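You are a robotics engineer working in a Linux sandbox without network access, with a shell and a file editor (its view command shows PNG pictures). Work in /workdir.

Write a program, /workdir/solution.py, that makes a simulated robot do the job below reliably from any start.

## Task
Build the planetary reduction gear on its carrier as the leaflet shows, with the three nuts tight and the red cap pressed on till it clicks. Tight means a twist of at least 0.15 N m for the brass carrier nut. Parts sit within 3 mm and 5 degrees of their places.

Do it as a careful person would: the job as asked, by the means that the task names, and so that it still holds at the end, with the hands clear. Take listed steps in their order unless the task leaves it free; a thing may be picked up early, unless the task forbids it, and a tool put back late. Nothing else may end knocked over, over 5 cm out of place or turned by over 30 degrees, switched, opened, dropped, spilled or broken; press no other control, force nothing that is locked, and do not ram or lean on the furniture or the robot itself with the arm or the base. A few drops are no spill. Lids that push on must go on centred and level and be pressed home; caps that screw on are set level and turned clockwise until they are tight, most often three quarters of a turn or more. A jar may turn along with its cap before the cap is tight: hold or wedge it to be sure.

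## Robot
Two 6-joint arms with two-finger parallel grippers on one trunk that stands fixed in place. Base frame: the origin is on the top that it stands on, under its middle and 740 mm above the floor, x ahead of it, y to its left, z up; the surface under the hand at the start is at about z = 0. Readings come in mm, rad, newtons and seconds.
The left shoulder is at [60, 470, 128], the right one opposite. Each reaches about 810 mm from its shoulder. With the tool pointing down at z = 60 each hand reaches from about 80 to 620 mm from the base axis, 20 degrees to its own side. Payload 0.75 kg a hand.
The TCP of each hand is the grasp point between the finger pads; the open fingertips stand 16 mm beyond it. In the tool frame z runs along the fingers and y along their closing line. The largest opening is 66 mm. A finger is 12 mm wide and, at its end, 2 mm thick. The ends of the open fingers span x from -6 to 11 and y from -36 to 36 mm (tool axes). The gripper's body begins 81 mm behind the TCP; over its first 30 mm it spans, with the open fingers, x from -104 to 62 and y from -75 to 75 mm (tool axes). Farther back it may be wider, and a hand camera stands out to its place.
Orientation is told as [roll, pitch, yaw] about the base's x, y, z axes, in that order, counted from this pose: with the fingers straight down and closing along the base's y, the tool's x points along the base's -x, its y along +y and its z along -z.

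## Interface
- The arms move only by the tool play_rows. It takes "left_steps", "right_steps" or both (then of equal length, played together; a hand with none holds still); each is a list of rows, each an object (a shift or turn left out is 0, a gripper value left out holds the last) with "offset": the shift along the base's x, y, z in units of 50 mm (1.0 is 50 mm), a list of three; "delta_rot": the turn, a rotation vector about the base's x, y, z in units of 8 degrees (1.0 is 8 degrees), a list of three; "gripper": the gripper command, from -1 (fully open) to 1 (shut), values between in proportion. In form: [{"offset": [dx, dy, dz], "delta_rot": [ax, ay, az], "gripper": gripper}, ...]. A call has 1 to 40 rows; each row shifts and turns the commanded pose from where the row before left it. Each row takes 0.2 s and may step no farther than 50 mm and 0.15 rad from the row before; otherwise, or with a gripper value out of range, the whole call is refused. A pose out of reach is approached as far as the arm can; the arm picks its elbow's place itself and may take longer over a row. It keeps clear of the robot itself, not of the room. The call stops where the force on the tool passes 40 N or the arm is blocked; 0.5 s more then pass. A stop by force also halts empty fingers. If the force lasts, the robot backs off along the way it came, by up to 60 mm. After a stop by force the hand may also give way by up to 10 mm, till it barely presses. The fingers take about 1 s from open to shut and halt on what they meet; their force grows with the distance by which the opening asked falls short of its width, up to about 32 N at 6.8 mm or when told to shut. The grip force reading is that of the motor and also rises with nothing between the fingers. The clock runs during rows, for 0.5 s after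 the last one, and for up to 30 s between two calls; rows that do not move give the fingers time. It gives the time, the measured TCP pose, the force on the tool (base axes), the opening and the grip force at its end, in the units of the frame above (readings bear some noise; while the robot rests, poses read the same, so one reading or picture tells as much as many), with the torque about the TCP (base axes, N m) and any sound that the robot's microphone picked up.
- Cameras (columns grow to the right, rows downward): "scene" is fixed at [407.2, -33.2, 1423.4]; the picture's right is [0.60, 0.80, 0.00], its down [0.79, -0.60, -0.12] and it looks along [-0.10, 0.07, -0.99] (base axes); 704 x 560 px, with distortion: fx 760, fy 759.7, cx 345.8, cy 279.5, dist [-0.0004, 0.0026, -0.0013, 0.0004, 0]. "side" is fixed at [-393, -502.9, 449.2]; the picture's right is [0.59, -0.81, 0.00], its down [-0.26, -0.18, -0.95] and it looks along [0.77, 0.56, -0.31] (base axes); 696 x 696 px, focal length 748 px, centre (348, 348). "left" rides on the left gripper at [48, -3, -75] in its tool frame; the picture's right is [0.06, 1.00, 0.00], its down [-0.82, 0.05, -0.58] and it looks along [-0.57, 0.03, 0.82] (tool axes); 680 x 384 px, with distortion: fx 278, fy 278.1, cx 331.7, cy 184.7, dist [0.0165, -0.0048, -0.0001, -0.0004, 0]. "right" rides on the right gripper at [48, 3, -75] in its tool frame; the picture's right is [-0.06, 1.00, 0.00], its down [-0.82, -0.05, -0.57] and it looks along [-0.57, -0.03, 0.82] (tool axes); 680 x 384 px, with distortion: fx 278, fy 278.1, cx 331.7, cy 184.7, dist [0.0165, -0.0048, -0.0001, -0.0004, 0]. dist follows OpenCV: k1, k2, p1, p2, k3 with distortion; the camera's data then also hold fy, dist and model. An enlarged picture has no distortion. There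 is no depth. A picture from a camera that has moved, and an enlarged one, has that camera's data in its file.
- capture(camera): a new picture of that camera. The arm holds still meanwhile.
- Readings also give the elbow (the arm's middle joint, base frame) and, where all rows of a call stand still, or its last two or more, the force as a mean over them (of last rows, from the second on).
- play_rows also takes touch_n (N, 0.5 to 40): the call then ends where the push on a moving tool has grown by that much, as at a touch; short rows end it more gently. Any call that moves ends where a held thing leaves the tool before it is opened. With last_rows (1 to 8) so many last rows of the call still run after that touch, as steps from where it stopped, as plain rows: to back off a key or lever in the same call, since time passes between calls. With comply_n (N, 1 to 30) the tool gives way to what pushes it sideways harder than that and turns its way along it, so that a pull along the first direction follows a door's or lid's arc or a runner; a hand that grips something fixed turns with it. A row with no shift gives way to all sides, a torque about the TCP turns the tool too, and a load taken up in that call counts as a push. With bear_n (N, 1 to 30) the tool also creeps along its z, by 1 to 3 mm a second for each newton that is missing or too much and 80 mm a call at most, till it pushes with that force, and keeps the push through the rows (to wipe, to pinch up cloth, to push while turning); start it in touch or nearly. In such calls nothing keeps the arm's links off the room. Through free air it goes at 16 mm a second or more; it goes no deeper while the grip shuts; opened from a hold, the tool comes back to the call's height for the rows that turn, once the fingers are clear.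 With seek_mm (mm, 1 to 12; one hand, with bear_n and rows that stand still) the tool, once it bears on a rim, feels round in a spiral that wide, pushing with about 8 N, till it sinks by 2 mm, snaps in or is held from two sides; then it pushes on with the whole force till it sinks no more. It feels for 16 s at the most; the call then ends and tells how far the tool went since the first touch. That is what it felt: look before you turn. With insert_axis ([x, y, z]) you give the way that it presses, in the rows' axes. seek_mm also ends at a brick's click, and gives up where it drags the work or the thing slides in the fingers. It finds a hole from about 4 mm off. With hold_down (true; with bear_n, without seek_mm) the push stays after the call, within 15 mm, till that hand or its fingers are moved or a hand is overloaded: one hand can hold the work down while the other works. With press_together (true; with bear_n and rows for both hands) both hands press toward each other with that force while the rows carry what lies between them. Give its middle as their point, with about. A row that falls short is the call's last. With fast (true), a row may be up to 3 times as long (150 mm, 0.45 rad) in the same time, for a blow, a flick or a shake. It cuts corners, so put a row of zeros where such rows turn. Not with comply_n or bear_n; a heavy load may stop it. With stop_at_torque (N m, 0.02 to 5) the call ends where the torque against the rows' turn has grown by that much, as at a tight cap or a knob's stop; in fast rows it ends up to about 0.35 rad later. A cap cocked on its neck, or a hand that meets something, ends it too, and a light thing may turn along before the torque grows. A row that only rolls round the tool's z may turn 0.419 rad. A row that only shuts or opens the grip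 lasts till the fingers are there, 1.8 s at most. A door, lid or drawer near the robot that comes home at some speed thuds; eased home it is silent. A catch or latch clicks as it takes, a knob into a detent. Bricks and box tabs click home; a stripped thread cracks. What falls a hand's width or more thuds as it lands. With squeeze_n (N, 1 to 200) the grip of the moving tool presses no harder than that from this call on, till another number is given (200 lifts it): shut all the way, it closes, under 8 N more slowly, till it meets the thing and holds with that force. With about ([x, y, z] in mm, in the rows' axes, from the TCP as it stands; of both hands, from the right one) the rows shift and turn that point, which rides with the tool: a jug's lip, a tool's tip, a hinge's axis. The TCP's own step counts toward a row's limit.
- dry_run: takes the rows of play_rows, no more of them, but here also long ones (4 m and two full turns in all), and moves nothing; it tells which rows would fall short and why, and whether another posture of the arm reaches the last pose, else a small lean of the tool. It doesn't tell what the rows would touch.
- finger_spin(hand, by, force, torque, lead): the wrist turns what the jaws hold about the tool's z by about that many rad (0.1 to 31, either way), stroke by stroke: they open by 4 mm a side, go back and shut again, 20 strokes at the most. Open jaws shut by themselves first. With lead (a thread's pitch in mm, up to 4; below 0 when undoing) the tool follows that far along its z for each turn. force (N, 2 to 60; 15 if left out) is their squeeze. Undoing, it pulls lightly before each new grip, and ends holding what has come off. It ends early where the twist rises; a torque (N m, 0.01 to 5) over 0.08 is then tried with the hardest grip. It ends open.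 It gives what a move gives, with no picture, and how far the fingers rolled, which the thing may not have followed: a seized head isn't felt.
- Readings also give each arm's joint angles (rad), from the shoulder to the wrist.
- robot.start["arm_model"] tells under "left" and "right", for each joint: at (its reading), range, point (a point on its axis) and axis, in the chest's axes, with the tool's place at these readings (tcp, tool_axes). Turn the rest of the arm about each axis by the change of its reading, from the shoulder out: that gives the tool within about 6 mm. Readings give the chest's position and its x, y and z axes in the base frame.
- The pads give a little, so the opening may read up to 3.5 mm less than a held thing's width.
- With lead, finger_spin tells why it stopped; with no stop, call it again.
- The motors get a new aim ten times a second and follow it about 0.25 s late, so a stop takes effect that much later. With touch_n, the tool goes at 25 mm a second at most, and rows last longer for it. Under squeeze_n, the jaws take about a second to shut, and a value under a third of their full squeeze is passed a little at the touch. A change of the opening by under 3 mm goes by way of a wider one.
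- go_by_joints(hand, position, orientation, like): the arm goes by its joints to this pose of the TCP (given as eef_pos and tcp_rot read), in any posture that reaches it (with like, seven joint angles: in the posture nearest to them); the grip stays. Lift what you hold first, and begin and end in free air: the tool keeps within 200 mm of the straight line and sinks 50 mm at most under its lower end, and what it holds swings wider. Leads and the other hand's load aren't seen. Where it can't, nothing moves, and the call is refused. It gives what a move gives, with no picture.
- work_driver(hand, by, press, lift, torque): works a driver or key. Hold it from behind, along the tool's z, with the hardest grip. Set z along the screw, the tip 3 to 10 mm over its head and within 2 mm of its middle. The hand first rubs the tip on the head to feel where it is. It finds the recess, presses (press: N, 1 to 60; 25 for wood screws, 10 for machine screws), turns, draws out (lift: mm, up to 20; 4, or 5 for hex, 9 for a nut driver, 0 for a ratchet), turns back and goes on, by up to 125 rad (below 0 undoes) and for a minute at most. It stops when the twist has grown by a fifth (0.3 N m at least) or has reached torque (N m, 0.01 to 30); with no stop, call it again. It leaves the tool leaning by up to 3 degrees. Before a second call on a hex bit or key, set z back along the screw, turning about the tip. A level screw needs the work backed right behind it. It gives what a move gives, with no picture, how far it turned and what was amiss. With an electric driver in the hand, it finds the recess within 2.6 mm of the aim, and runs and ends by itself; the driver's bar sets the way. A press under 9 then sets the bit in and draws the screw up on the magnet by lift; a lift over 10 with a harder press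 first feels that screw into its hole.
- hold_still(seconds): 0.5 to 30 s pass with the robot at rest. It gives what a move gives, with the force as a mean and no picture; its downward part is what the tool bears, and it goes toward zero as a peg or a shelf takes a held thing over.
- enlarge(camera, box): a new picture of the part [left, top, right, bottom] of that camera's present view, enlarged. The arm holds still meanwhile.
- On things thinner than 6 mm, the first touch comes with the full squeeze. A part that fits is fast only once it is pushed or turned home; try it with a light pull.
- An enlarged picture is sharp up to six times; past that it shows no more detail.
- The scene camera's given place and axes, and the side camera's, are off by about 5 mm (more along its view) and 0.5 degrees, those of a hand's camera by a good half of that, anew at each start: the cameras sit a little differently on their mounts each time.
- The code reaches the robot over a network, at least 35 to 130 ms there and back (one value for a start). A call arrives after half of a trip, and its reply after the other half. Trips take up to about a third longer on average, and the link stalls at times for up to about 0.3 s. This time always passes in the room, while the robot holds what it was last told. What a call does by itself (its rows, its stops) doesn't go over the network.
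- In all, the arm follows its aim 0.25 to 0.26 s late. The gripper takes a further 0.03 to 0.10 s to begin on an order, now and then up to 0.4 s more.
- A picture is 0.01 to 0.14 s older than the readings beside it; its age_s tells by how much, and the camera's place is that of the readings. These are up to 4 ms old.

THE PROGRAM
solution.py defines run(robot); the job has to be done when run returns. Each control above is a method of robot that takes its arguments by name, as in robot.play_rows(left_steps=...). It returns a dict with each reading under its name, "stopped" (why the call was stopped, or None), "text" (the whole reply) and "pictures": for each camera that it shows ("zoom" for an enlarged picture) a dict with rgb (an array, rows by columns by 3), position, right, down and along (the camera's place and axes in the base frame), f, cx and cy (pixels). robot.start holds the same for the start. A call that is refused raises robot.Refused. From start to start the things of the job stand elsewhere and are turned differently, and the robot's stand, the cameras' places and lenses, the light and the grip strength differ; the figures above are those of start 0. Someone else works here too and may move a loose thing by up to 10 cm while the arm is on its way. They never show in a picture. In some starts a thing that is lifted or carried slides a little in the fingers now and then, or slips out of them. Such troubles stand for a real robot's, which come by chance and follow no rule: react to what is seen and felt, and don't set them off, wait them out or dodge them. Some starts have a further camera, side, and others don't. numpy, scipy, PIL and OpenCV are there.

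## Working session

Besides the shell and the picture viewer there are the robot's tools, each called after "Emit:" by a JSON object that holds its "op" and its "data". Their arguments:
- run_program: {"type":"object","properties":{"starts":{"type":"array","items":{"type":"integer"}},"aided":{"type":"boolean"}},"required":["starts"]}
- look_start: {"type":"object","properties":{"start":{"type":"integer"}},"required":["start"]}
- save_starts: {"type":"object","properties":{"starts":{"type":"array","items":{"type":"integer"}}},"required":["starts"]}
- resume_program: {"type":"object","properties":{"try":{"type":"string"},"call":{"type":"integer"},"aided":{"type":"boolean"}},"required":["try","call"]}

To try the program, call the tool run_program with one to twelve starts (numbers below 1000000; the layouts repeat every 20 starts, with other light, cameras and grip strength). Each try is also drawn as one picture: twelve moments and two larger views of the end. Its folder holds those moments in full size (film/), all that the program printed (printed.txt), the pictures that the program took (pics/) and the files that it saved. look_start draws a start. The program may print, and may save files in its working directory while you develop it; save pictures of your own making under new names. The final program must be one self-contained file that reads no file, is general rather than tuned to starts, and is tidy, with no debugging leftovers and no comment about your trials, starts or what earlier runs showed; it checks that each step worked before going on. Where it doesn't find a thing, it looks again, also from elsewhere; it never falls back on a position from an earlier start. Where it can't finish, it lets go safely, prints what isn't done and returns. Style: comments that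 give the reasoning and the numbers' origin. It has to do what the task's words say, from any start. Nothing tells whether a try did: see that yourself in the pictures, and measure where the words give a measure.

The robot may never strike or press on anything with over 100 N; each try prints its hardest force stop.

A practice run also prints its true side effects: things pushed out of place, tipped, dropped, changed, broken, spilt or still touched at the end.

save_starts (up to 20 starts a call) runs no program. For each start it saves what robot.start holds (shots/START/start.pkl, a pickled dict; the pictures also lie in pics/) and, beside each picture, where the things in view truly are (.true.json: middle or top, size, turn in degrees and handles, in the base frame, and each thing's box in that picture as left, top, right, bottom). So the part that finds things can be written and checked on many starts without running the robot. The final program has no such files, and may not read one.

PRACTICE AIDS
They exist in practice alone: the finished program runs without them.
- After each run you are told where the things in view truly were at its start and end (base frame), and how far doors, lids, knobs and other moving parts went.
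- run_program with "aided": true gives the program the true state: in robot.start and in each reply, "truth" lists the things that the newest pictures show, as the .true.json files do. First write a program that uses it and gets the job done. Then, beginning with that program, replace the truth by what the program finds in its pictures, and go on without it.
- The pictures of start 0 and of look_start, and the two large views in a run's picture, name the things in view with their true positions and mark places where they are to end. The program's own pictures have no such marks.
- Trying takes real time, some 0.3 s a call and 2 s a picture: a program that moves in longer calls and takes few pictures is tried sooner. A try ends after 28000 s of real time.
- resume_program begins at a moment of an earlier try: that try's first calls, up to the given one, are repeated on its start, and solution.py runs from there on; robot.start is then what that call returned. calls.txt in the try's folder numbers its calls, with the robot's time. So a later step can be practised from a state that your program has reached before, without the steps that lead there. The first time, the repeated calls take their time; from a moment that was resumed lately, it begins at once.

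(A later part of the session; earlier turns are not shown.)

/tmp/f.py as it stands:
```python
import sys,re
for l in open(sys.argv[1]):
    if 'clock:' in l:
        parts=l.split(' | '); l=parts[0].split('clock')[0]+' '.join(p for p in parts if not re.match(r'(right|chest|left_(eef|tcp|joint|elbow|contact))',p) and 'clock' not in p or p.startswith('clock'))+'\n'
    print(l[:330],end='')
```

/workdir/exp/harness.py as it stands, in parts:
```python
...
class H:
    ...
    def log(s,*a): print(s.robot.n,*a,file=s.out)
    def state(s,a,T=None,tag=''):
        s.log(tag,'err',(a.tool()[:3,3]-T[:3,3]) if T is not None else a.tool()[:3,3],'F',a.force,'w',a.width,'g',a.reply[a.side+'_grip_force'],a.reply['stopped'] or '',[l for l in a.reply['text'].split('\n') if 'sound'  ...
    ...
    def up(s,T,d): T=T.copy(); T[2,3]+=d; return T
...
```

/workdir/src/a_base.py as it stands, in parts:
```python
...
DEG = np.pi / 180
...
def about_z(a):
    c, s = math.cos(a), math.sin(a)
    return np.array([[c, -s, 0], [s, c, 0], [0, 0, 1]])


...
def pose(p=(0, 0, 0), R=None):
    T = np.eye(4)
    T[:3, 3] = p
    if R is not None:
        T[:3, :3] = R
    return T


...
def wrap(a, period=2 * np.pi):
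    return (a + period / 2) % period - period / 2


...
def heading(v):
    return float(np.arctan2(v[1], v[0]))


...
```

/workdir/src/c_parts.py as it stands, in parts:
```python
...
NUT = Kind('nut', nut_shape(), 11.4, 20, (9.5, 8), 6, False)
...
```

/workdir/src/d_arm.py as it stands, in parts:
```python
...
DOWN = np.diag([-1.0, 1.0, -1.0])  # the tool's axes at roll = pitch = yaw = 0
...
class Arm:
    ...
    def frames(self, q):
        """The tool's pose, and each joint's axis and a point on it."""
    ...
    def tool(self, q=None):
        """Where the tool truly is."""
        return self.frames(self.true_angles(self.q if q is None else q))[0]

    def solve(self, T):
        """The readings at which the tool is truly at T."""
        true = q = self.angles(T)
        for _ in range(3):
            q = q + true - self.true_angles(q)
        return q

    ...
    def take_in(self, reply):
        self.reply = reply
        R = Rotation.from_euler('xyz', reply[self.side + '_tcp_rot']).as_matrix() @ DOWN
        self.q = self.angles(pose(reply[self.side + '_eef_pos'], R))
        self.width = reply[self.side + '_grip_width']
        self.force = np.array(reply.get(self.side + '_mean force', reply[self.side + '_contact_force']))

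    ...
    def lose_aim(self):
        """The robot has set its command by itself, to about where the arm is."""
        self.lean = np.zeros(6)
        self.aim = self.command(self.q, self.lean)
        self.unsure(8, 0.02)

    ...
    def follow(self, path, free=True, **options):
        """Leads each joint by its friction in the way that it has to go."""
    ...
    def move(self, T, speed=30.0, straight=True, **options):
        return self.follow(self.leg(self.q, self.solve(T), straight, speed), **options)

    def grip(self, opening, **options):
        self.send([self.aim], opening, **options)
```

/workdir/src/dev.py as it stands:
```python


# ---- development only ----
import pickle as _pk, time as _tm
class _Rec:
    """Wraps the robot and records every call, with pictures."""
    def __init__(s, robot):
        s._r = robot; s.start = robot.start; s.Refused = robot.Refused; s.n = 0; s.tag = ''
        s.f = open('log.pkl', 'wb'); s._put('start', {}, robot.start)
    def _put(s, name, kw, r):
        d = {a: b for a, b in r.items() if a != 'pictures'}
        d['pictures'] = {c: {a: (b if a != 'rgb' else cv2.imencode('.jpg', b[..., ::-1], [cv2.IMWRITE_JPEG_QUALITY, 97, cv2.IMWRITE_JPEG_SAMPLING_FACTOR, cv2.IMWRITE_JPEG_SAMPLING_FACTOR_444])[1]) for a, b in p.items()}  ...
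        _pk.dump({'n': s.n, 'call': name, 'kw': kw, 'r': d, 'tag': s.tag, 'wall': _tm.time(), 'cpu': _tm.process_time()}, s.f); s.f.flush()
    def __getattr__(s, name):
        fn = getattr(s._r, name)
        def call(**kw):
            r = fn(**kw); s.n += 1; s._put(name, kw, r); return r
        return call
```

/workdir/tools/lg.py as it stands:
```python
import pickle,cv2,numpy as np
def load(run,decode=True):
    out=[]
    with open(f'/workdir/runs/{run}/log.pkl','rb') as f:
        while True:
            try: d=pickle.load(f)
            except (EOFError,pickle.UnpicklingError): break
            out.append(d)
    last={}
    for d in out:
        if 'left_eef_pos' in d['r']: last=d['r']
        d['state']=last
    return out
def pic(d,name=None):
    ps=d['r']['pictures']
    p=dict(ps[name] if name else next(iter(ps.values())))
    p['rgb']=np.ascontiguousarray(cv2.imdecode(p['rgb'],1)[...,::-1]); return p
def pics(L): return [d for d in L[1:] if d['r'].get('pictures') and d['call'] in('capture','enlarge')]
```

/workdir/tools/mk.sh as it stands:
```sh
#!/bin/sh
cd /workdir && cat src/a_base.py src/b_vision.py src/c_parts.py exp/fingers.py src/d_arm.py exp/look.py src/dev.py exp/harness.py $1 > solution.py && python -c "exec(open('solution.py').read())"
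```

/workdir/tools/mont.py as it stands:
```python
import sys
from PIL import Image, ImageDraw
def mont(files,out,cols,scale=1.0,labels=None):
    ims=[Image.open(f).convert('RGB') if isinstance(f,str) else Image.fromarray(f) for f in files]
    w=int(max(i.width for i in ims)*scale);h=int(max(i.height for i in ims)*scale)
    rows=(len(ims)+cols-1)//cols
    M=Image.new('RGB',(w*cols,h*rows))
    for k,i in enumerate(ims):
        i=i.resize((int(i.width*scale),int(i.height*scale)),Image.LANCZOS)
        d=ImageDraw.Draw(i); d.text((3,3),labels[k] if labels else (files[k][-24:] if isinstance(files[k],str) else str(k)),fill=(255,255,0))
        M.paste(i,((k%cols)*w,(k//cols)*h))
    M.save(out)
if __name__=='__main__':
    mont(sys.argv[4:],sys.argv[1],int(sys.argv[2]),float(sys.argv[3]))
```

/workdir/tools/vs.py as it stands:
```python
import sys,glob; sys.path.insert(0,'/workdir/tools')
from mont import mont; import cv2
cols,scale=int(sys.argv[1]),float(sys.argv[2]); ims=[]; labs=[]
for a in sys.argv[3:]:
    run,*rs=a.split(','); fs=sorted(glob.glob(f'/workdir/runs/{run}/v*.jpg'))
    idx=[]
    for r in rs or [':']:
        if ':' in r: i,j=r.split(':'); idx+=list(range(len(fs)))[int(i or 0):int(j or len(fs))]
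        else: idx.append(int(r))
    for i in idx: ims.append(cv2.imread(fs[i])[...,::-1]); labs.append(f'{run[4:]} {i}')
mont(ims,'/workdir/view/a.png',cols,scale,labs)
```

```bash
cd /workdir
python - <<'E'
import sys; sys.path.insert(0,'/workdir/tools')
from lg import *
L=load('010_start24'); t=0
for d in L:
    if 'clock' in d['r']:
        if d['call']=='finger_spin': print(d['n'],d['r']['clock']-t)
        t=d['r']['clock']
E
python /tmp/f.py runs/010_start64/out.txt | grep -e ' put ' -e after -e held -e shut -e relax | cut -c1-140 | tail -62; python tools/vs.py 4 0.68 010_start24,10:16 010_start64,29:35,36:45 010_start44,9:11
```

```text
63 34.999999999999986
65 69.10000000000002
67 69.19999999999999
69 86.80000000000001
71 74.59999999999997
7 shut err [ 1.06 -2.26 -0.55] F [-0.65  0.43  1.31] w 10.8 g 16.5  
9 spot pin held 0.72 [ 1.67 -2.63  0.53 -0.27 -1.26  0.  ] [ 357.54 -239.95   49.41]
12 put -2 err [ 0.49 -0.98  1.01] F [2.2 0.1 6.2] w 10.8 g 16.5  
14 relax err [-0.01 -1.18 -0.06] F [-1.2 -1.9 -0.9] w 10.8 g 16.1  
18 spot pin after 0.66 [-0.86 -1.89  0.27 -0.5   1.02  0.  ] [344.14  -6.89  12.27]
24 shut err [ 2.2   1.64 -2.72] F [ 2.44 -4.23  4.  ] w 10.8 g 20.4  
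26 spot pin held 0.65 [ 2.28  1.64  0.21  0.06 -0.14 -0.  ] [346.17  -5.19  50.56]
30 put -2 err [ 0.5  -0.18  2.04] F [ 0.5 -0.7  8.6] w 10.8 g 20.7  
32 relax err [0.12 0.23 0.23] F [-2.3  3.6 -1.7] w 10.8 g 20.6  
36 spot pin after 0.8 [ 0.33 -1.17  0.66 -1.91 -1.03 -0.  ] [299.01  76.07  31.61]
41 shut err [ 1.46  0.8  -0.31] F [0.57 0.03 3.07] w 33.8 g 18.2  
43 spot thrust ring held 0.7 [1.24 1.22 0.12 0.05 0.3  0.  ] [417.23  32.16  61.31]
47 put 5 err [-0.58  0.63  0.69] F [ 0.4 -0.4  2.3] w 33.8 g 17.5  
49 relax err [-0.38  0.62  5.6 ] F [ 0.5 -1.  -1.1] w 33.8 g 17.7  
53 spot thrust ring after 0.56 [-0.23 -0.38  0.12 -0.25 -0.14 -0.  ] [257.86  77.75  41.34]
58 shut err [-0.4   0.44 -0.1 ] F [ 0.29 -0.37  2.76] w 24.5 g 18.2  
60 spot washer held 0.73 [-0.16  0.08  0.32  0.48 -0.24 -0.  ] [292.09 -57.9   59.89]
64 put 5 err [-0.76 -0.89 -1.04] F [-0.1 -0.7  1.9] w 24.5 g 17.6  
66 relax err [-0.76 -0.99  3.86] F [-0.9  0.   0. ] w 24.5 g 17.5  
70 spot washer after 0.67 [-0.51 -0.81 -0.25  0.17 -0.4  -0.  ] [298.14  76.77  41.66]
75 shut err [-0.86  0.36 -1.9 ] F [0.62 0.08 1.92] w 16.4 g 16.3  
77 spot cage held 0.77 [-0.39  0.17 -0.48 -0.05 -0.33  0.  ] [290.58 306.78  53.47]
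81 put -1 err [ 0.53 -0.67  1.4 ] F [ 1.1 -1.2  7.9] w 16.4 g 17.0  
83 relax err [ 0.52 -0.77  0.4 ] F [-1.3  2.4 -1. ] w 16.4 g 17.7  
87 spot cage after 0.72 [ 0.55 -0.9   0.3  -0.   -0.73 -0.  ] [299.14  76.67  44.8 ]
94 shut err [-0.04 -0.17 -1.17] F [-0.8  -0.27  2.75] w 27.6 g 18.5  
96 spot sun held 0.54 [-0.73  0.41  0.13  0.1   0.41 -0.24] [417.84 121.84  51.98]
100 put 40 err [ 0.25 -0.44  1.08] F [ 0.4 -0.3  0.4] w 27.6 g 18.8  
101 put 20 err [ 0.28 -0.35  1.77] F [-0.3  0.4  0.9] w 27.6 g 18.3  
102 put -1 err [0.31 0.08 2.49] F [0.1 0.4 3.8] w 27.6 g 18.5  
104 relax err [0.31 0.18 1.49] F [ 0.   0.7 -3.8] w 27.6 g 18.4  
108 spot sun after 0.72 [-0.01  0.37  0.83 -0.11 -0.24 -0.57] [257.77  78.2   45.28]
113 shut err [-1.42 -0.78 -0.55] F [0.29 0.19 3.48] w 38.8 g 18.2  
115 spot planet held 0.84 [ 0.13 -0.93 -0.51  0.41  0.15  0.26] [239.87 196.19  51.96]
119 put 22 err [-0.32 -0.    0.79] F [-0.7  2.   0.5] w 38.8 g 18.7  
120 put 17 err [ 0.04 -0.83  1.48] F [-0.3 -0.4  1.5] w 38.8 g 18.3  
121 put 13 err [ 0.22 -1.44  2.06] F [ 1.2 -0.4  4. ] w 38.8 g 18.1  
122 put 9 err [ 1.29 -1.68  4.58] F [ 1.5 -0.8  6.3] w 38.8 g 18.2  
123 put 5 err [ 1.78 -1.83  6.41] F [1.4 0.2 6.9] w 38.8 g 18.3  
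124 put -1 err [ 2.78 -0.94  8.89] F [-1.2  4.9 10.8] w 38.8 g 17.9  
126 relax err [ 2.58 -0.84  7.79] F [-0.2 -0.7  0.5] w 38.8 g 18.2  
130 spot planet after 0.92 [-0.79  1.31  0.39 -0.06 -0.49  0.85] [299.6   76.4   45.02]
135 shut err [ 0.46 -0.01 -1.16] F [ 0.09 -0.3   3.69] w 9.0 g 22.8  
137 spot annulus held 0.67 [ 0.24  0.45 -1.69  1.37  0.07  0.14] [401.32 233.64  36.33]
141 put 30 err [0.65 0.02 1.88] F [ 1.2 -0.3 -1.4] w 9.0 g 22.9  
142 put 22 err [ 1.08 -0.65  1.16] F [ 1.  -0.4 -1.4] w 9.0 g 23.0  
143 put 18 err [0.59 0.24 1.34] F [ 1.8 -0.4 -0.3] w 9.0 g 23.6  
144 put 14 err [ 0.64 -0.41  1.14] F [ 2.3 -0.5 -1.5] w 9.0 g 22.4  
145 put 10 err [ 0.69 -0.84  1.22] F [ 1.1 -0.3 -1.5] w 9.0 g 23.3  
146 put 5 err [ 0.37 -0.38  0.92] F [ 0.7 -0.5 -1.4] w 9.0 g 22.9  
147 put -1 err [ 0.62 -0.49  1.67] F [-1.   0.6  1.2] w 9.0 g 23.0  
149 relax err [ 0.03 -0.28  0.37] F [-0.4  0.1  0.7] w 9.0 g 22.6  
153 spot annulus after 0.72 [ 0.45  0.69 -0.06  0.2   0.    0.33] [259.02  77.13  41.54]
```

View /workdir/view/a.png

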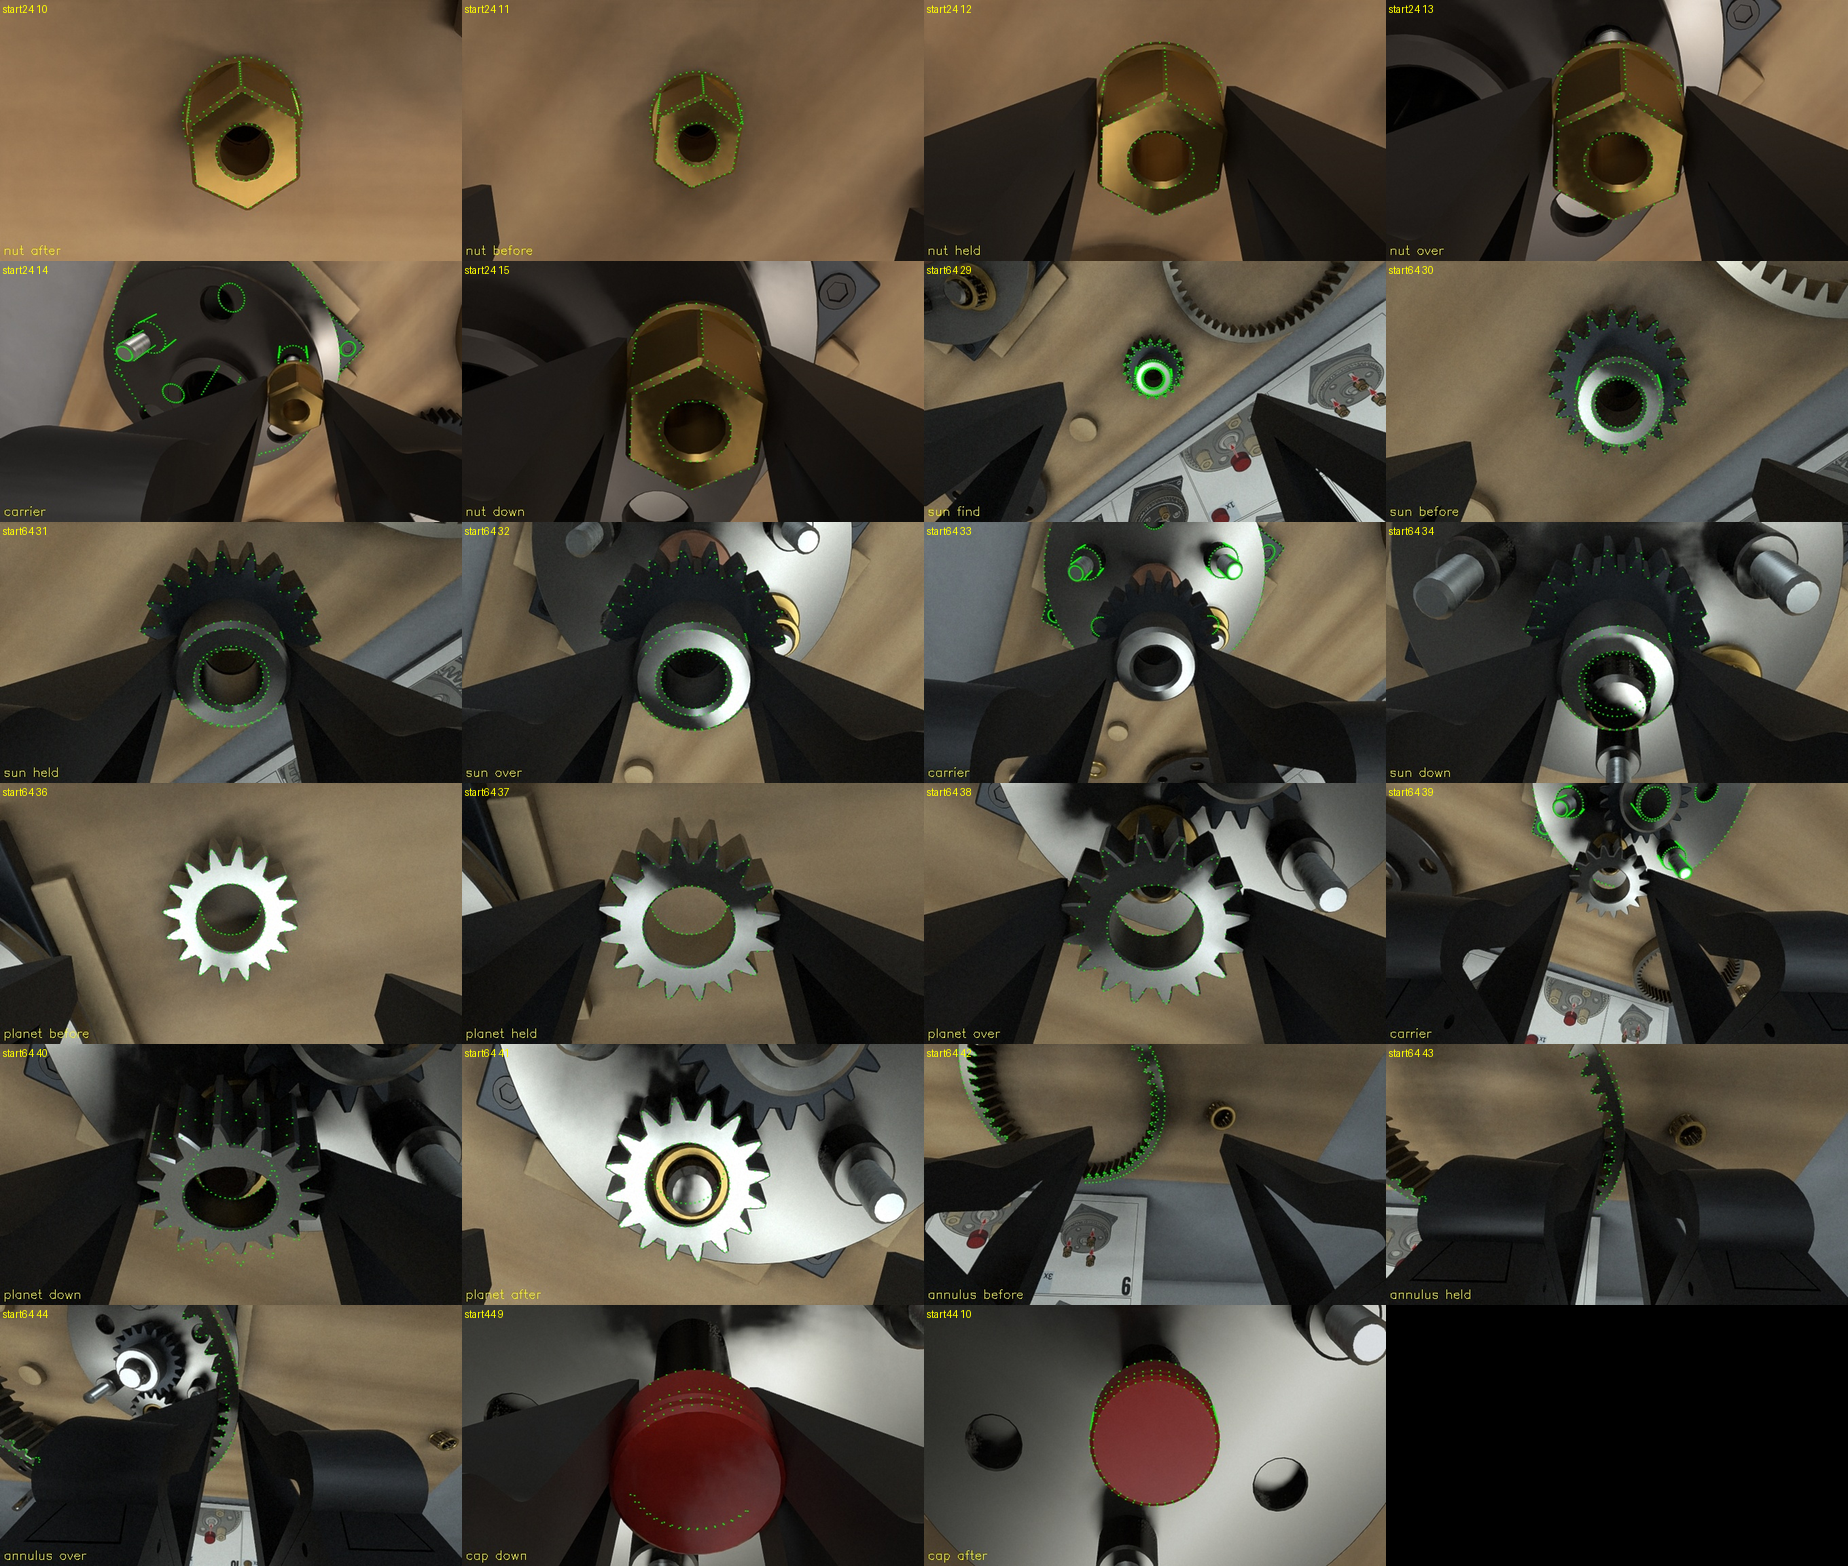

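```bash
cd /workdir && cat >> src/d_arm.py <<'E'

    def roll(self, angle, step=0.4, **options):
        """Turns the last joint alone, by step a row."""
        count = max(int(np.ceil(abs(angle) / step)), 1)
        row = {'delta_rot': list(self.frames(self.aim)[0][:3, 2] * angle / count / (8 * DEG))}
        self.take_in(self.robot.play_rows(**{self.side + '_steps': [row] * count + [{}]}, **options))
        self.aim[5] += angle
        self.lean[5] = np.sign(angle)
        if self.reply['stopped']:
            self.lose_aim()
        return self.reply['stopped']
E
cat > exp/e3.py <<'E'
def run(robot):
    now=robot.start; print(list(now))
    st=pickle.load(open('/workdir/runs/010_start24/log.pkl','rb'))['r']
    for p in st['pictures'].values(): p['rgb']=cv2.imdecode(p['rgb'],1)
    robot.start=st; h=H(robot); L=h.L; robot=h.robot
    L.take_in(robot.hold_still(seconds=.5)); L.lose_aim(); L.opening=L.width
    def spot(tag):
        nonlocal N
        N=h.spot(L,NUT,N,3,tag,True); return N
    N=pose([279.1,112.7,77.2],L.tool()[:3,:3]@DOWN); L.grip(36); spot('start')
    L.move(h.up(L.tool(),25),10); L.roll(-2.7-L.q[5])
    def tq(tag): h.state(L,None,tag); h.log('   q5',round(L.q[5],3),'aim',round(L.aim[5],3),'M',L.reply['left_wrist_torque'],'clock',L.reply['clock'])
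    for k in range(9):
        spot(f'stroke {k}'); yaw=heading(L.tool()[:,1])-np.pi/2
        G=pose([N[0,3],N[1,3],N[2,3]+10+16],about_z(yaw)@DOWN)
        h.log('phase',wrap(yaw+np.pi/2-heading(N[:,0]),60*DEG)/DEG)
        L.move(G,6); h.state(L,G,'down'); L.grip(0,squeeze_n=200); h.state(L,G,'shut')
        L.follow([L.solve(h.up(L.tool(),-1))],free=False); tq('pressed')
        q5=L.q[5]
        for part in range(4): L.roll(1.3,.4 if k<4 else .2); tq('rolled')
        L.roll(-.03); L.grip(34); tq('open'); N=pose(N[:3,3],about_z(q5-L.q[5])@N[:3,:3])
        L.move(h.up(L.tool(),6),6); L.roll(-2.7-L.q[5]+.17*(k%3)); 
E
tools/mk.sh exp/e3.py; sed -n 58,66p runs/010_start24/calls.txt | cut -c1-120
```

```text
58 104.8 s play_rows
59 104.9 s enlarge
60 106.0 s play_rows
61 107.2 s play_rows
62 107.2 s enlarge
63 142.2 s finger_spin
64 142.2 s enlarge
65 211.3 s finger_spin
66 211.4 s enlarge
```

Emit:
{"op": "resume_program", "data": {"try": "010_start24", "call": 62}}

```text
start 24: the program ran to its end; ended at 281 s after 113 calls; force stops 1, the hardest at 52 N; side effects: none; picture: runs/011_start24/film.png
truly, at the start (base frame, mm): planet pin middle [362.0, -235.0, 30.0], turned -45.0 degrees; brass planet washer middle [295.0, -55.0, 23.0], turned -90.0 degrees; needle roller cage middle [288.0, 310.0, 20.0], turned 89.0 degrees; planet gear middle [157.0, 215.0, 14.0], turned -123.0 degrees; planet pin middle [355.0, -270.0, 30.0], turned 84.0 degrees; brass planet washer middle [295.0, -113.0, 23.0], turned -90.0 degrees; needle roller cage middle [328.0, 388.0, 20.0], turned 63.0 degrees; planet gear middle [163.0, 310.0, 15.0], turned 110.0 degrees; planet pin middle [512.0, -171.0, 18.0], turned 167.0 degrees; brass planet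 washer middle [295.0, -171.0, 23.0], turned -90.0 degrees; needle roller cage middle [403.0, 345.0, 20.0], turned 33.0 degrees; planet gear middle [239.0, 198.0, 20.0], turned -20.0 degrees; copper thrust ring middle [420.0, 35.0, 23.0], turned -90.0 degrees; sun gear middle [420.0, 125.0, 29.0], turned -90.0 degrees; annulus gear middle [401.0, 236.0, 22.0], turned 96.0 degrees; carrier cover middle [403.0, -85.0, 30.0], turned -90.0 degrees
truly, at the end (base frame, mm): planet pin middle [362.0, -235.0, 30.0], turned -45.0 degrees; brass planet washer middle [295.0, -55.0, 23.0], turned -90.0 degrees; needle roller cage middle [288.0, 310.0, 20.0], turned 89.0 degrees; planet gear middle [157.0, 215.0, 14.0], turned -123.0 degrees; planet pin middle [355.0, -270.0, 30.0], turned 84.0 degrees; brass planet washer middle [295.0, -113.0, 23.0], turned -90.0 degrees; needle roller cage middle [328.0, 388.0, 20.0], turned 63.0 degrees; planet gear middle [163.0, 310.0, 15.0], turned 109.0 degrees; planet pin middle [512.0, -171.0, 18.0], turned 167.0 degrees; brass planet washer middle [295.0, -171.0, 23.0], turned -90.0 degrees; needle roller cage middle [403.0, 345.0, 20.0], turned 33.0 degrees; planet gear middle [239.0, 198.0, 20.0], turned -20.0 degrees; copper thrust ring middle [420.0, 35.0, 23.0], turned -90.0 degrees; sun gear middle [420.0, 125.0, 29.0], turned -90.0 degrees; annulus gear middle [401.0, 236.0, 22.0], turned 96.0 degrees; carrier cover middle [260.0, 79.0, 71.0], turned -90.0 degrees
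['stopped', 'text', 'clock', 'left_eef_pos', 'left_tcp_rot', 'left_contact_force', 'left_wrist_torque', 'left_grip_width', 'left_grip_force', 'left_joint angles', 'left_elbow', 'right_eef_pos', 'right_tcp_rot', 'right_contact_force', 'right_wrist_torque', 'right_grip_width', 'right_grip_force', 'right_joint angles', 'right_elbow', 'chest position', 'chest axes', '3.09 times; it has an f, cx and cy of its own', 'pictures', 'arm_model']
```

```bash
cd /workdir && cat runs/011_start24/out.txt | cut -c1-175 | awk '/rolled/{r=$0; getline; sub(/rolled err/,"r",r); print substr(r,1,100), substr($0,6,70); next} {print}' | head -120
```

```text
3 spot nut start 0.62 [ 0.08  0.23  0.24  0.55  0.44 -0.98] [279.33 112.77  77.44]
6 spot nut stroke 0 0.68 [-0.51 -0.19 -0.58  0.2   0.2   0.41] [278.89 113.09  76.85]
6 phase -1.7738027413609292
7 down err [-0.04 -0.02  0.33] F [ 2.1 -0.6  1.8] w 36.1 g 0.0  
8 shut err [ 0.16 -0.03 -0.47] F [0.27 0.56 2.38] w 18.1 g 32.6  
9 pressed err [279.05 113.05 102.4 ] F [ 1.5 -0.9  5. ] w 18.1 g 32.1  
9    q5 -2.7 aim -2.704 M [0.01, 0.12, -0.1] clock 117.9
10 r [279.14 112.83 102.22] F [0.4 0.5 1.2] w 18.1 g 31.8    q5 -1.415 aim -1.404 M [-0.2, 0.06, 0.08] clock 119.5
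11 r [279.13 112.64 101.9 ] F [-1.7  1.8  0.8] w 18.1 g 31.6    q5 -0.111 aim -0.104 M [-0.19, -0.09, 0.11] clock 121.1
12 r [278.93 112.65 101.69] F [0.1 0.5 1.5] w 18.1 g 32.0    q5 1.187 aim 1.196 M [-0.25, -0.23, 0.11] clock 122.7
13 r [278.94 112.95 101.4 ] F [-0.8  0.5  3.3] w 18.1 g 31.9    q5 2.488 aim 2.496 M [-0.16, -0.03, 0.13] clock 124.3
15 open err [278.86 113.44 101.21] F [0.01 0.99 1.66] w 34.1 g 0.0  
15    q5 2.464 aim 2.466 M [-0.07, -0.02, -0.06] clock 126.5
18 spot nut stroke 1 0.69 [-0.15  0.07 -0.78  0.04 -0.44 -0.99] [278.73 113.14  76.07]
18 phase -5.906065454959361
19 down err [-1.69 -0.07  1.73] F [ 0.  -1.4  2.2] w 34.1 g 0.0  
20 shut err [0.51 0.16 0.77] F [ 1.31 -1.61  3.82] w 18.1 g 31.5  
21 pressed err [279.24 113.3  102.84] F [ 0.4 -2.3  4.2] w 18.1 g 32.1  
21    q5 -2.681 aim -2.676 M [0.15, -0.17, 0.02] clock 135.5
22 r [279.33 113.32 102.53] F [-1.9  0.5  1.9] w 18.1 g 32.0    q5 -1.384 aim -1.376 M [0.1, -0.16, 0.1] clock 137.1
23 r [279.33 112.91 102.13] F [-3.1  3.   2.1] w 18.1 g 32.2    q5 -0.093 aim -0.076 M [-0.14, -0.02, 0.1] clock 138.7
24 r [279.03 112.92 101.92] F [ 0.9 -2.   5.7] w 18.1 g 32.2    q5 1.211 aim 1.224 M [0.1, 0.18, 0.1] clock 140.2
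25 r [278.94 113.31 101.73] F [ 1.2 -3.   7.2] w 18.1 g 31.6    q5 2.515 aim 2.524 M [0.33, -0.01, 0.07] clock 141.8
27 open err [278.65 113.91 100.53] F [ 1.03 -2.13  2.51] w 34.1 g 0.0  
27    q5 2.495 aim 2.494 M [-0.09, -0.04, -0.07] clock 143.8
30 spot nut stroke 2 0.7 [ 0.17 -0.5  -1.   -0.49 -0.08 -5.41] [279.25 113.14  75.08]
30 phase -12.500041457968935
31 down err [-0.35 -0.89  0.82] F [ 1.1 -0.1  3. ] w 34.1 g 0.1  
32 shut err [-0.47 -1.71  0.83] F [ 1.11 -0.97  3.09] w 18.1 g 32.1  
33 pressed err [278.79 111.43 101.91] F [-0.7  3.8  3.3] w 18.1 g 32.1  
33    q5 -2.538 aim -2.544 M [-0.09, -0.03, -0.08] clock 152.6
34 r [277.53 112.65 101.31] F [-0.9  0.4  6.6] w 18.1 g 31.8    q5 -1.262 aim -1.244 M [-0.08, 0.08, 0.09] clock 154.2
35 r [278.38 114.12 101.14] F [-0.1  2.9  6.9] w 18.1 g 32.1    q5 0.04 aim 0.056 M [0.05, 0.16, 0.09] clock 155.8
36 r [279.96 113.79 100.95] F [0.8 1.7 5.9] w 18.1 g 31.6    q5 1.342 aim 1.356 M [0.07, 0.1, 0.11] clock 157.4
37 r [280.11 112.3  100.73] F [0.  1.7 1.9] w 18.1 g 32.2    q5 2.645 aim 2.656 M [-0.1, 0.04, 0.06] clock 159.0
39 open err [278.58 111.51 100.53] F [ 1.28 -0.32  2.6 ] w 34.1 g 0.1  
39    q5 2.626 aim 2.626 M [0.05, 0.02, -0.06] clock 160.9
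42 spot nut stroke 3 0.68 [  0.03   0.32  -0.8   -0.41   0.26 -11.62] [278.99 112.97  74.27]
42 phase -15.903016396999572
43 down err [-0.72 -2.1   1.39] F [ 0.9 -0.3  1.8] w 34.1 g 0.1  
44 shut err [-0.54 -2.71  0.6 ] F [ 0.45 -1.6   2.22] w 18.5 g 32.0  
45 pressed err [278.54 110.27 100.85] F [-0.4 -0.3  7.4] w 18.5 g 32.2  
45    q5 -2.341 aim -2.338 M [0.11, -0.05, 0.1] clock 169.7
46 r [276.12 112.53 100.42] F [-4.1  3.5  8.1] w 18.5 g 32.2    q5 -1.053 aim -1.038 M [0.01, 0.06, 0.11] clock 171.3
47 r [278.4  115.   100.15] F [-3.5  7.   6.7] w 18.2 g 31.6    q5 0.246 aim 0.262 M [0.13, 0.02, 0.11] clock 172.9
48 r [281.16 114.14  99.88] F [-1.7  1.6  5. ] w 18.1 g 32.1    q5 1.548 aim 1.562 M [0.13, 0.02, 0.08] clock 174.5
49 r [280.96 111.34  99.46] F [ 1.7 -1.5  6.6] w 18.1 g 32.1    q5 2.853 aim 2.862 M [0.19, 0.04, 0.03] clock 176.1
51 open err [279.87 111.86  98.95] F [ 1.13 -0.97  2.43] w 34.1 g 0.1  
51    q5 2.834 aim 2.832 M [-0.07, -0.05, -0.07] clock 178.1
54 spot nut stroke 4 0.69 [  0.06   0.2   -1.25   0.3    0.4  -12.77] [278.93 112.78  73.02]
54 phase 14.261652011905696
55 down err [ 1.38 -0.45  1.27] F [0.  0.2 1.3] w 34.1 g 0.1  
56 shut err [ 0.15 -1.66  0.78] F [ 0.4  -0.36  3.1 ] w 18.1 g 32.5  
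57 pressed err [279.08 111.12  99.8 ] F [-0.6  1.7  4.4] w 18.1 g 31.8  
57    q5 -2.708 aim -2.713 M [-0.09, -0.01, -0.07] clock 187.3
58 r [277.72 111.94  99.69] F [-2.5  3.8  5.3] w 18.1 g 32.1    q5 -1.421 aim -1.413 M [-0.01, -0.09, 0.08] clock 189.5
59 r [278.08 113.72  99.32] F [-1.3  4.   6.5] w 18.1 g 31.7    q5 -0.12 aim -0.113 M [-0.09, 0.05, 0.1] clock 191.7
60 r [280.07 113.88  98.94] F [0.2 2.2 6.4] w 18.1 g 31.4    q5 1.174 aim 1.187 M [0.04, 0.02, 0.08] clock 193.9
61 r [280.51 112.17  98.74] F [0.5 1.9 4. ] w 18.1 g 32.5    q5 2.476 aim 2.487 M [-0.06, -0.05, 0.08] clock 196.1
63 open err [279.18 111.09  98.22] F [ 1.25 -0.73  2.92] w 34.1 g 0.1  
63    q5 2.462 aim 2.457 M [0.08, 0.02, -0.04] clock 198.1
66 spot nut stroke 5 0.69 [ -0.3    0.22  -1.13   0.05   0.4  -45.  ] [279.29 112.88  71.89]
66 phase -15.303760148847545
67 down err [ 0.15  0.68 -0.85] F [ 0.1 -1.3  3.2] w 34.1 g 0.1  
68 shut err [ 0.15  1.   -0.98] F [-0.14 -0.93  3.29] w 20.2 g 31.3  
69 pressed err [279.54 113.89  96.91] F [-0.5 -0.6  8.7] w 20.2 g 32.1  
69    q5 -2.501 aim -2.497 M [0.11, -0.02, 0.09] clock 207.0
70 r [279.99 112.79  96.49] F [ 0.8 -3.8  3.3] w 18.1 g 31.8    q5 -1.207 aim -1.197 M [0.19, 0.15, 0.08] clock 209.2
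71 r [279.48 112.29  96.29] F [-0.3 -2.1  2.2] w 18.1 g 31.1    q5 0.09 aim 0.103 M [-0.01, -0.11, 0.08] clock 211.4
72 r [278.69 112.49  95.79] F [ 0.8 -2.8  5.1] w 18.1 g 31.3    q5 1.392 aim 1.403 M [0.02, 0.17, 0.13] clock 213.6
73 r [278.62 113.3   95.69] F [-0.4 -0.8  3.8] w 18.1 g 31.6    q5 2.689 aim 2.703 M [0.2, -0.06, 0.1] clock 215.8
75 open err [278.83 113.69  95.3 ] F [-0.34  0.83  1.34] w 34.1 g 0.1  
75    q5 2.672 aim 2.673 M [-0.09, -0.01, -0.04] clock 217.8
78 spot nut stroke 6 0.65 [  0.03  -0.2   -0.67   0.46   0.12 -15.35] [279.09 112.93  71.23]
78 phase -12.082433041635733
79 down err [ 0.14  0.23 -0.59] F [ 1.7 -1.   1.7] w 34.1 g 0.0  
80 shut err [ 0.04  0.48 -1.94] F [0.23 0.74 0.75] w 17.9 g 31.6  
81 pressed err [279.13 113.41  95.18] F [0.5 0.4 7. ] w 17.9 g 31.9  
81    q5 -2.364 aim -2.37 M [0.06, 0.07, -0.04] clock 226.9
82 r [279.81 112.89  95.  ] F [ 0.2 -0.9  3.9] w 17.9 g 31.9    q5 -1.085 aim -1.07 M [0.03, 0.17, 0.14] clock 229.1
83 r [279.39 112.08  94.8 ] F [-0.6 -0.8  2. ] w 17.9 g 32.2    q5 0.222 aim 0.23 M [-0.24, 0.0, 0.09] clock 231.3
84 r [278.4  112.29  94.5 ] F [ 1.5 -0.2  4.7] w 17.9 g 32.3    q5 1.519 aim 1.53 M [-0.21, 0.01, 0.12] clock 233.5
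85 r [278.52 113.19  94.41] F [0.  0.5 5.5] w 18.1 g 31.6    q5 2.826 aim 2.83 M [-0.07, -0.16, 0.07] clock 235.7
87 open err [278.32 113.11  93.99] F [0.56 0.19 2.6 ] w 33.9 g 0.1  
87    q5 2.8 aim 2.8 M [0.08, 0.02, 0.01] clock 237.7
90 spot nut stroke 7 0.68 [ -0.16  -0.05  -1.34   0.4   -0.22 -12.56] [278.96 113.05  69.88]
90 phase 14.661348335520692
91 down err [-0.14  0.28  0.5 ] F [ 0.6 -1.1  1.4] w 34.1 g 0.1  
92 shut err [0.26 0.5  0.17] F [-0.49 -0.57  2.92] w 19.8 g 32.4  
93 pressed err [279.22 113.55  96.05] F [-0.4  1.6  5.4] w 19.8 g 31.8  
93    q5 -2.677 aim -2.671 M [0.08, -0.05, 0.05] clock 246.8
94 r [280.09 113.05  95.93] F [-0.9 -0.3  4.1] w 18.1 g 32.2    q5 -1.393 aim -1.371 M [0.06, 0.04, 0.34] clock 249.0
95 r [274.32 119.61  95.46] F [-6.8  6.8 11.5] w 17.2 g 31.6    q5 -0.099 aim -0.071 M [0.31, 0.01, 0.7] clock 251.2
96 r [286.09 126.68  96.15] F [-1.1  1.2 -0.8] w 0.0 g 24.3 stopped in row 7 (left hand): the held t  q5 0.883 aim 0.883 M [-0.04, -0.08, -0.08] clock 253.2
97 r [287.79 126.85  95.97] F [ 2.9 -4.9  2.3] w 0.0 g 24.8    q5 2.164 aim 2.183 M [0.06, 0.06, 0.09] clock 255.3
99 open err [288.36 142.45  96.8 ] F [-4.07 12.38  7.38] w 30.8 g 0.0  
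99    q5 2.144 aim 2.153 M [-0.05, 0.11, -0.23] clock 257.7
102 spot nut stroke 8 0.58 [  0.12  -0.41  -0.67   1.37   1.33 -34.77] [279.15 112.67  69.21]
102 phase 18.738917261898198
103 down err [ 0.37  0.26 -0.25] F [-2.7  5.7 -0.4] w 34.1 g 0.1  
104 shut err [ 0.56 -0.15 -0.15] F [-2.5   4.76 -0.04] w 20.5 g 32.2  
105 pressed err [279.7  112.61  94.97] F [ 0.7 -0.5  9.1] w 20.5 g 32.0  
105    q5 -2.574 aim -2.58 M [0.24, 0.06, -0.17] clock 267.1
106 r [263.06 110.31  91.85] F [-7.5  4.   7.3] w 0.0 g 24.9     q5 -1.281 aim -1.28 M [0.15, 0.14, 0.11] clock 269.3
107 r [262.52 112.04  92.04] F [-0.5  1.1  0.1] w 0.0 g 24.9 stopped in row 3 (left hand): the held    q5 -1.054 aim -1.054 M [0.01, 0.0, -0.05] clock 270.4
108 r [262.53 119.    92.02] F [-1.3  7.3  6.5] w 0.0 g 24.8     q5 0.22 aim 0.246 M [0.06, 0.07, 0.17] clock 272.6
109 r [260.97 119.83  92.3 ] F [-7.5 12.6  7.8] w 0.0 g 25.0     q5 1.52 aim 1.546 M [-0.16, -0.13, 0.3] clock 274.8
111 open err [253.98 130.35  94.41] F [-10.21  17.93  10.73] w 19.5 g 0.1 stopped in row 1 (left hand): the force on the tool passed its limit at 52 N (the readings are from a
111    q5 1.495 aim 1.495 M [0.02, 0.06, -0.03] clock 277.0
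```

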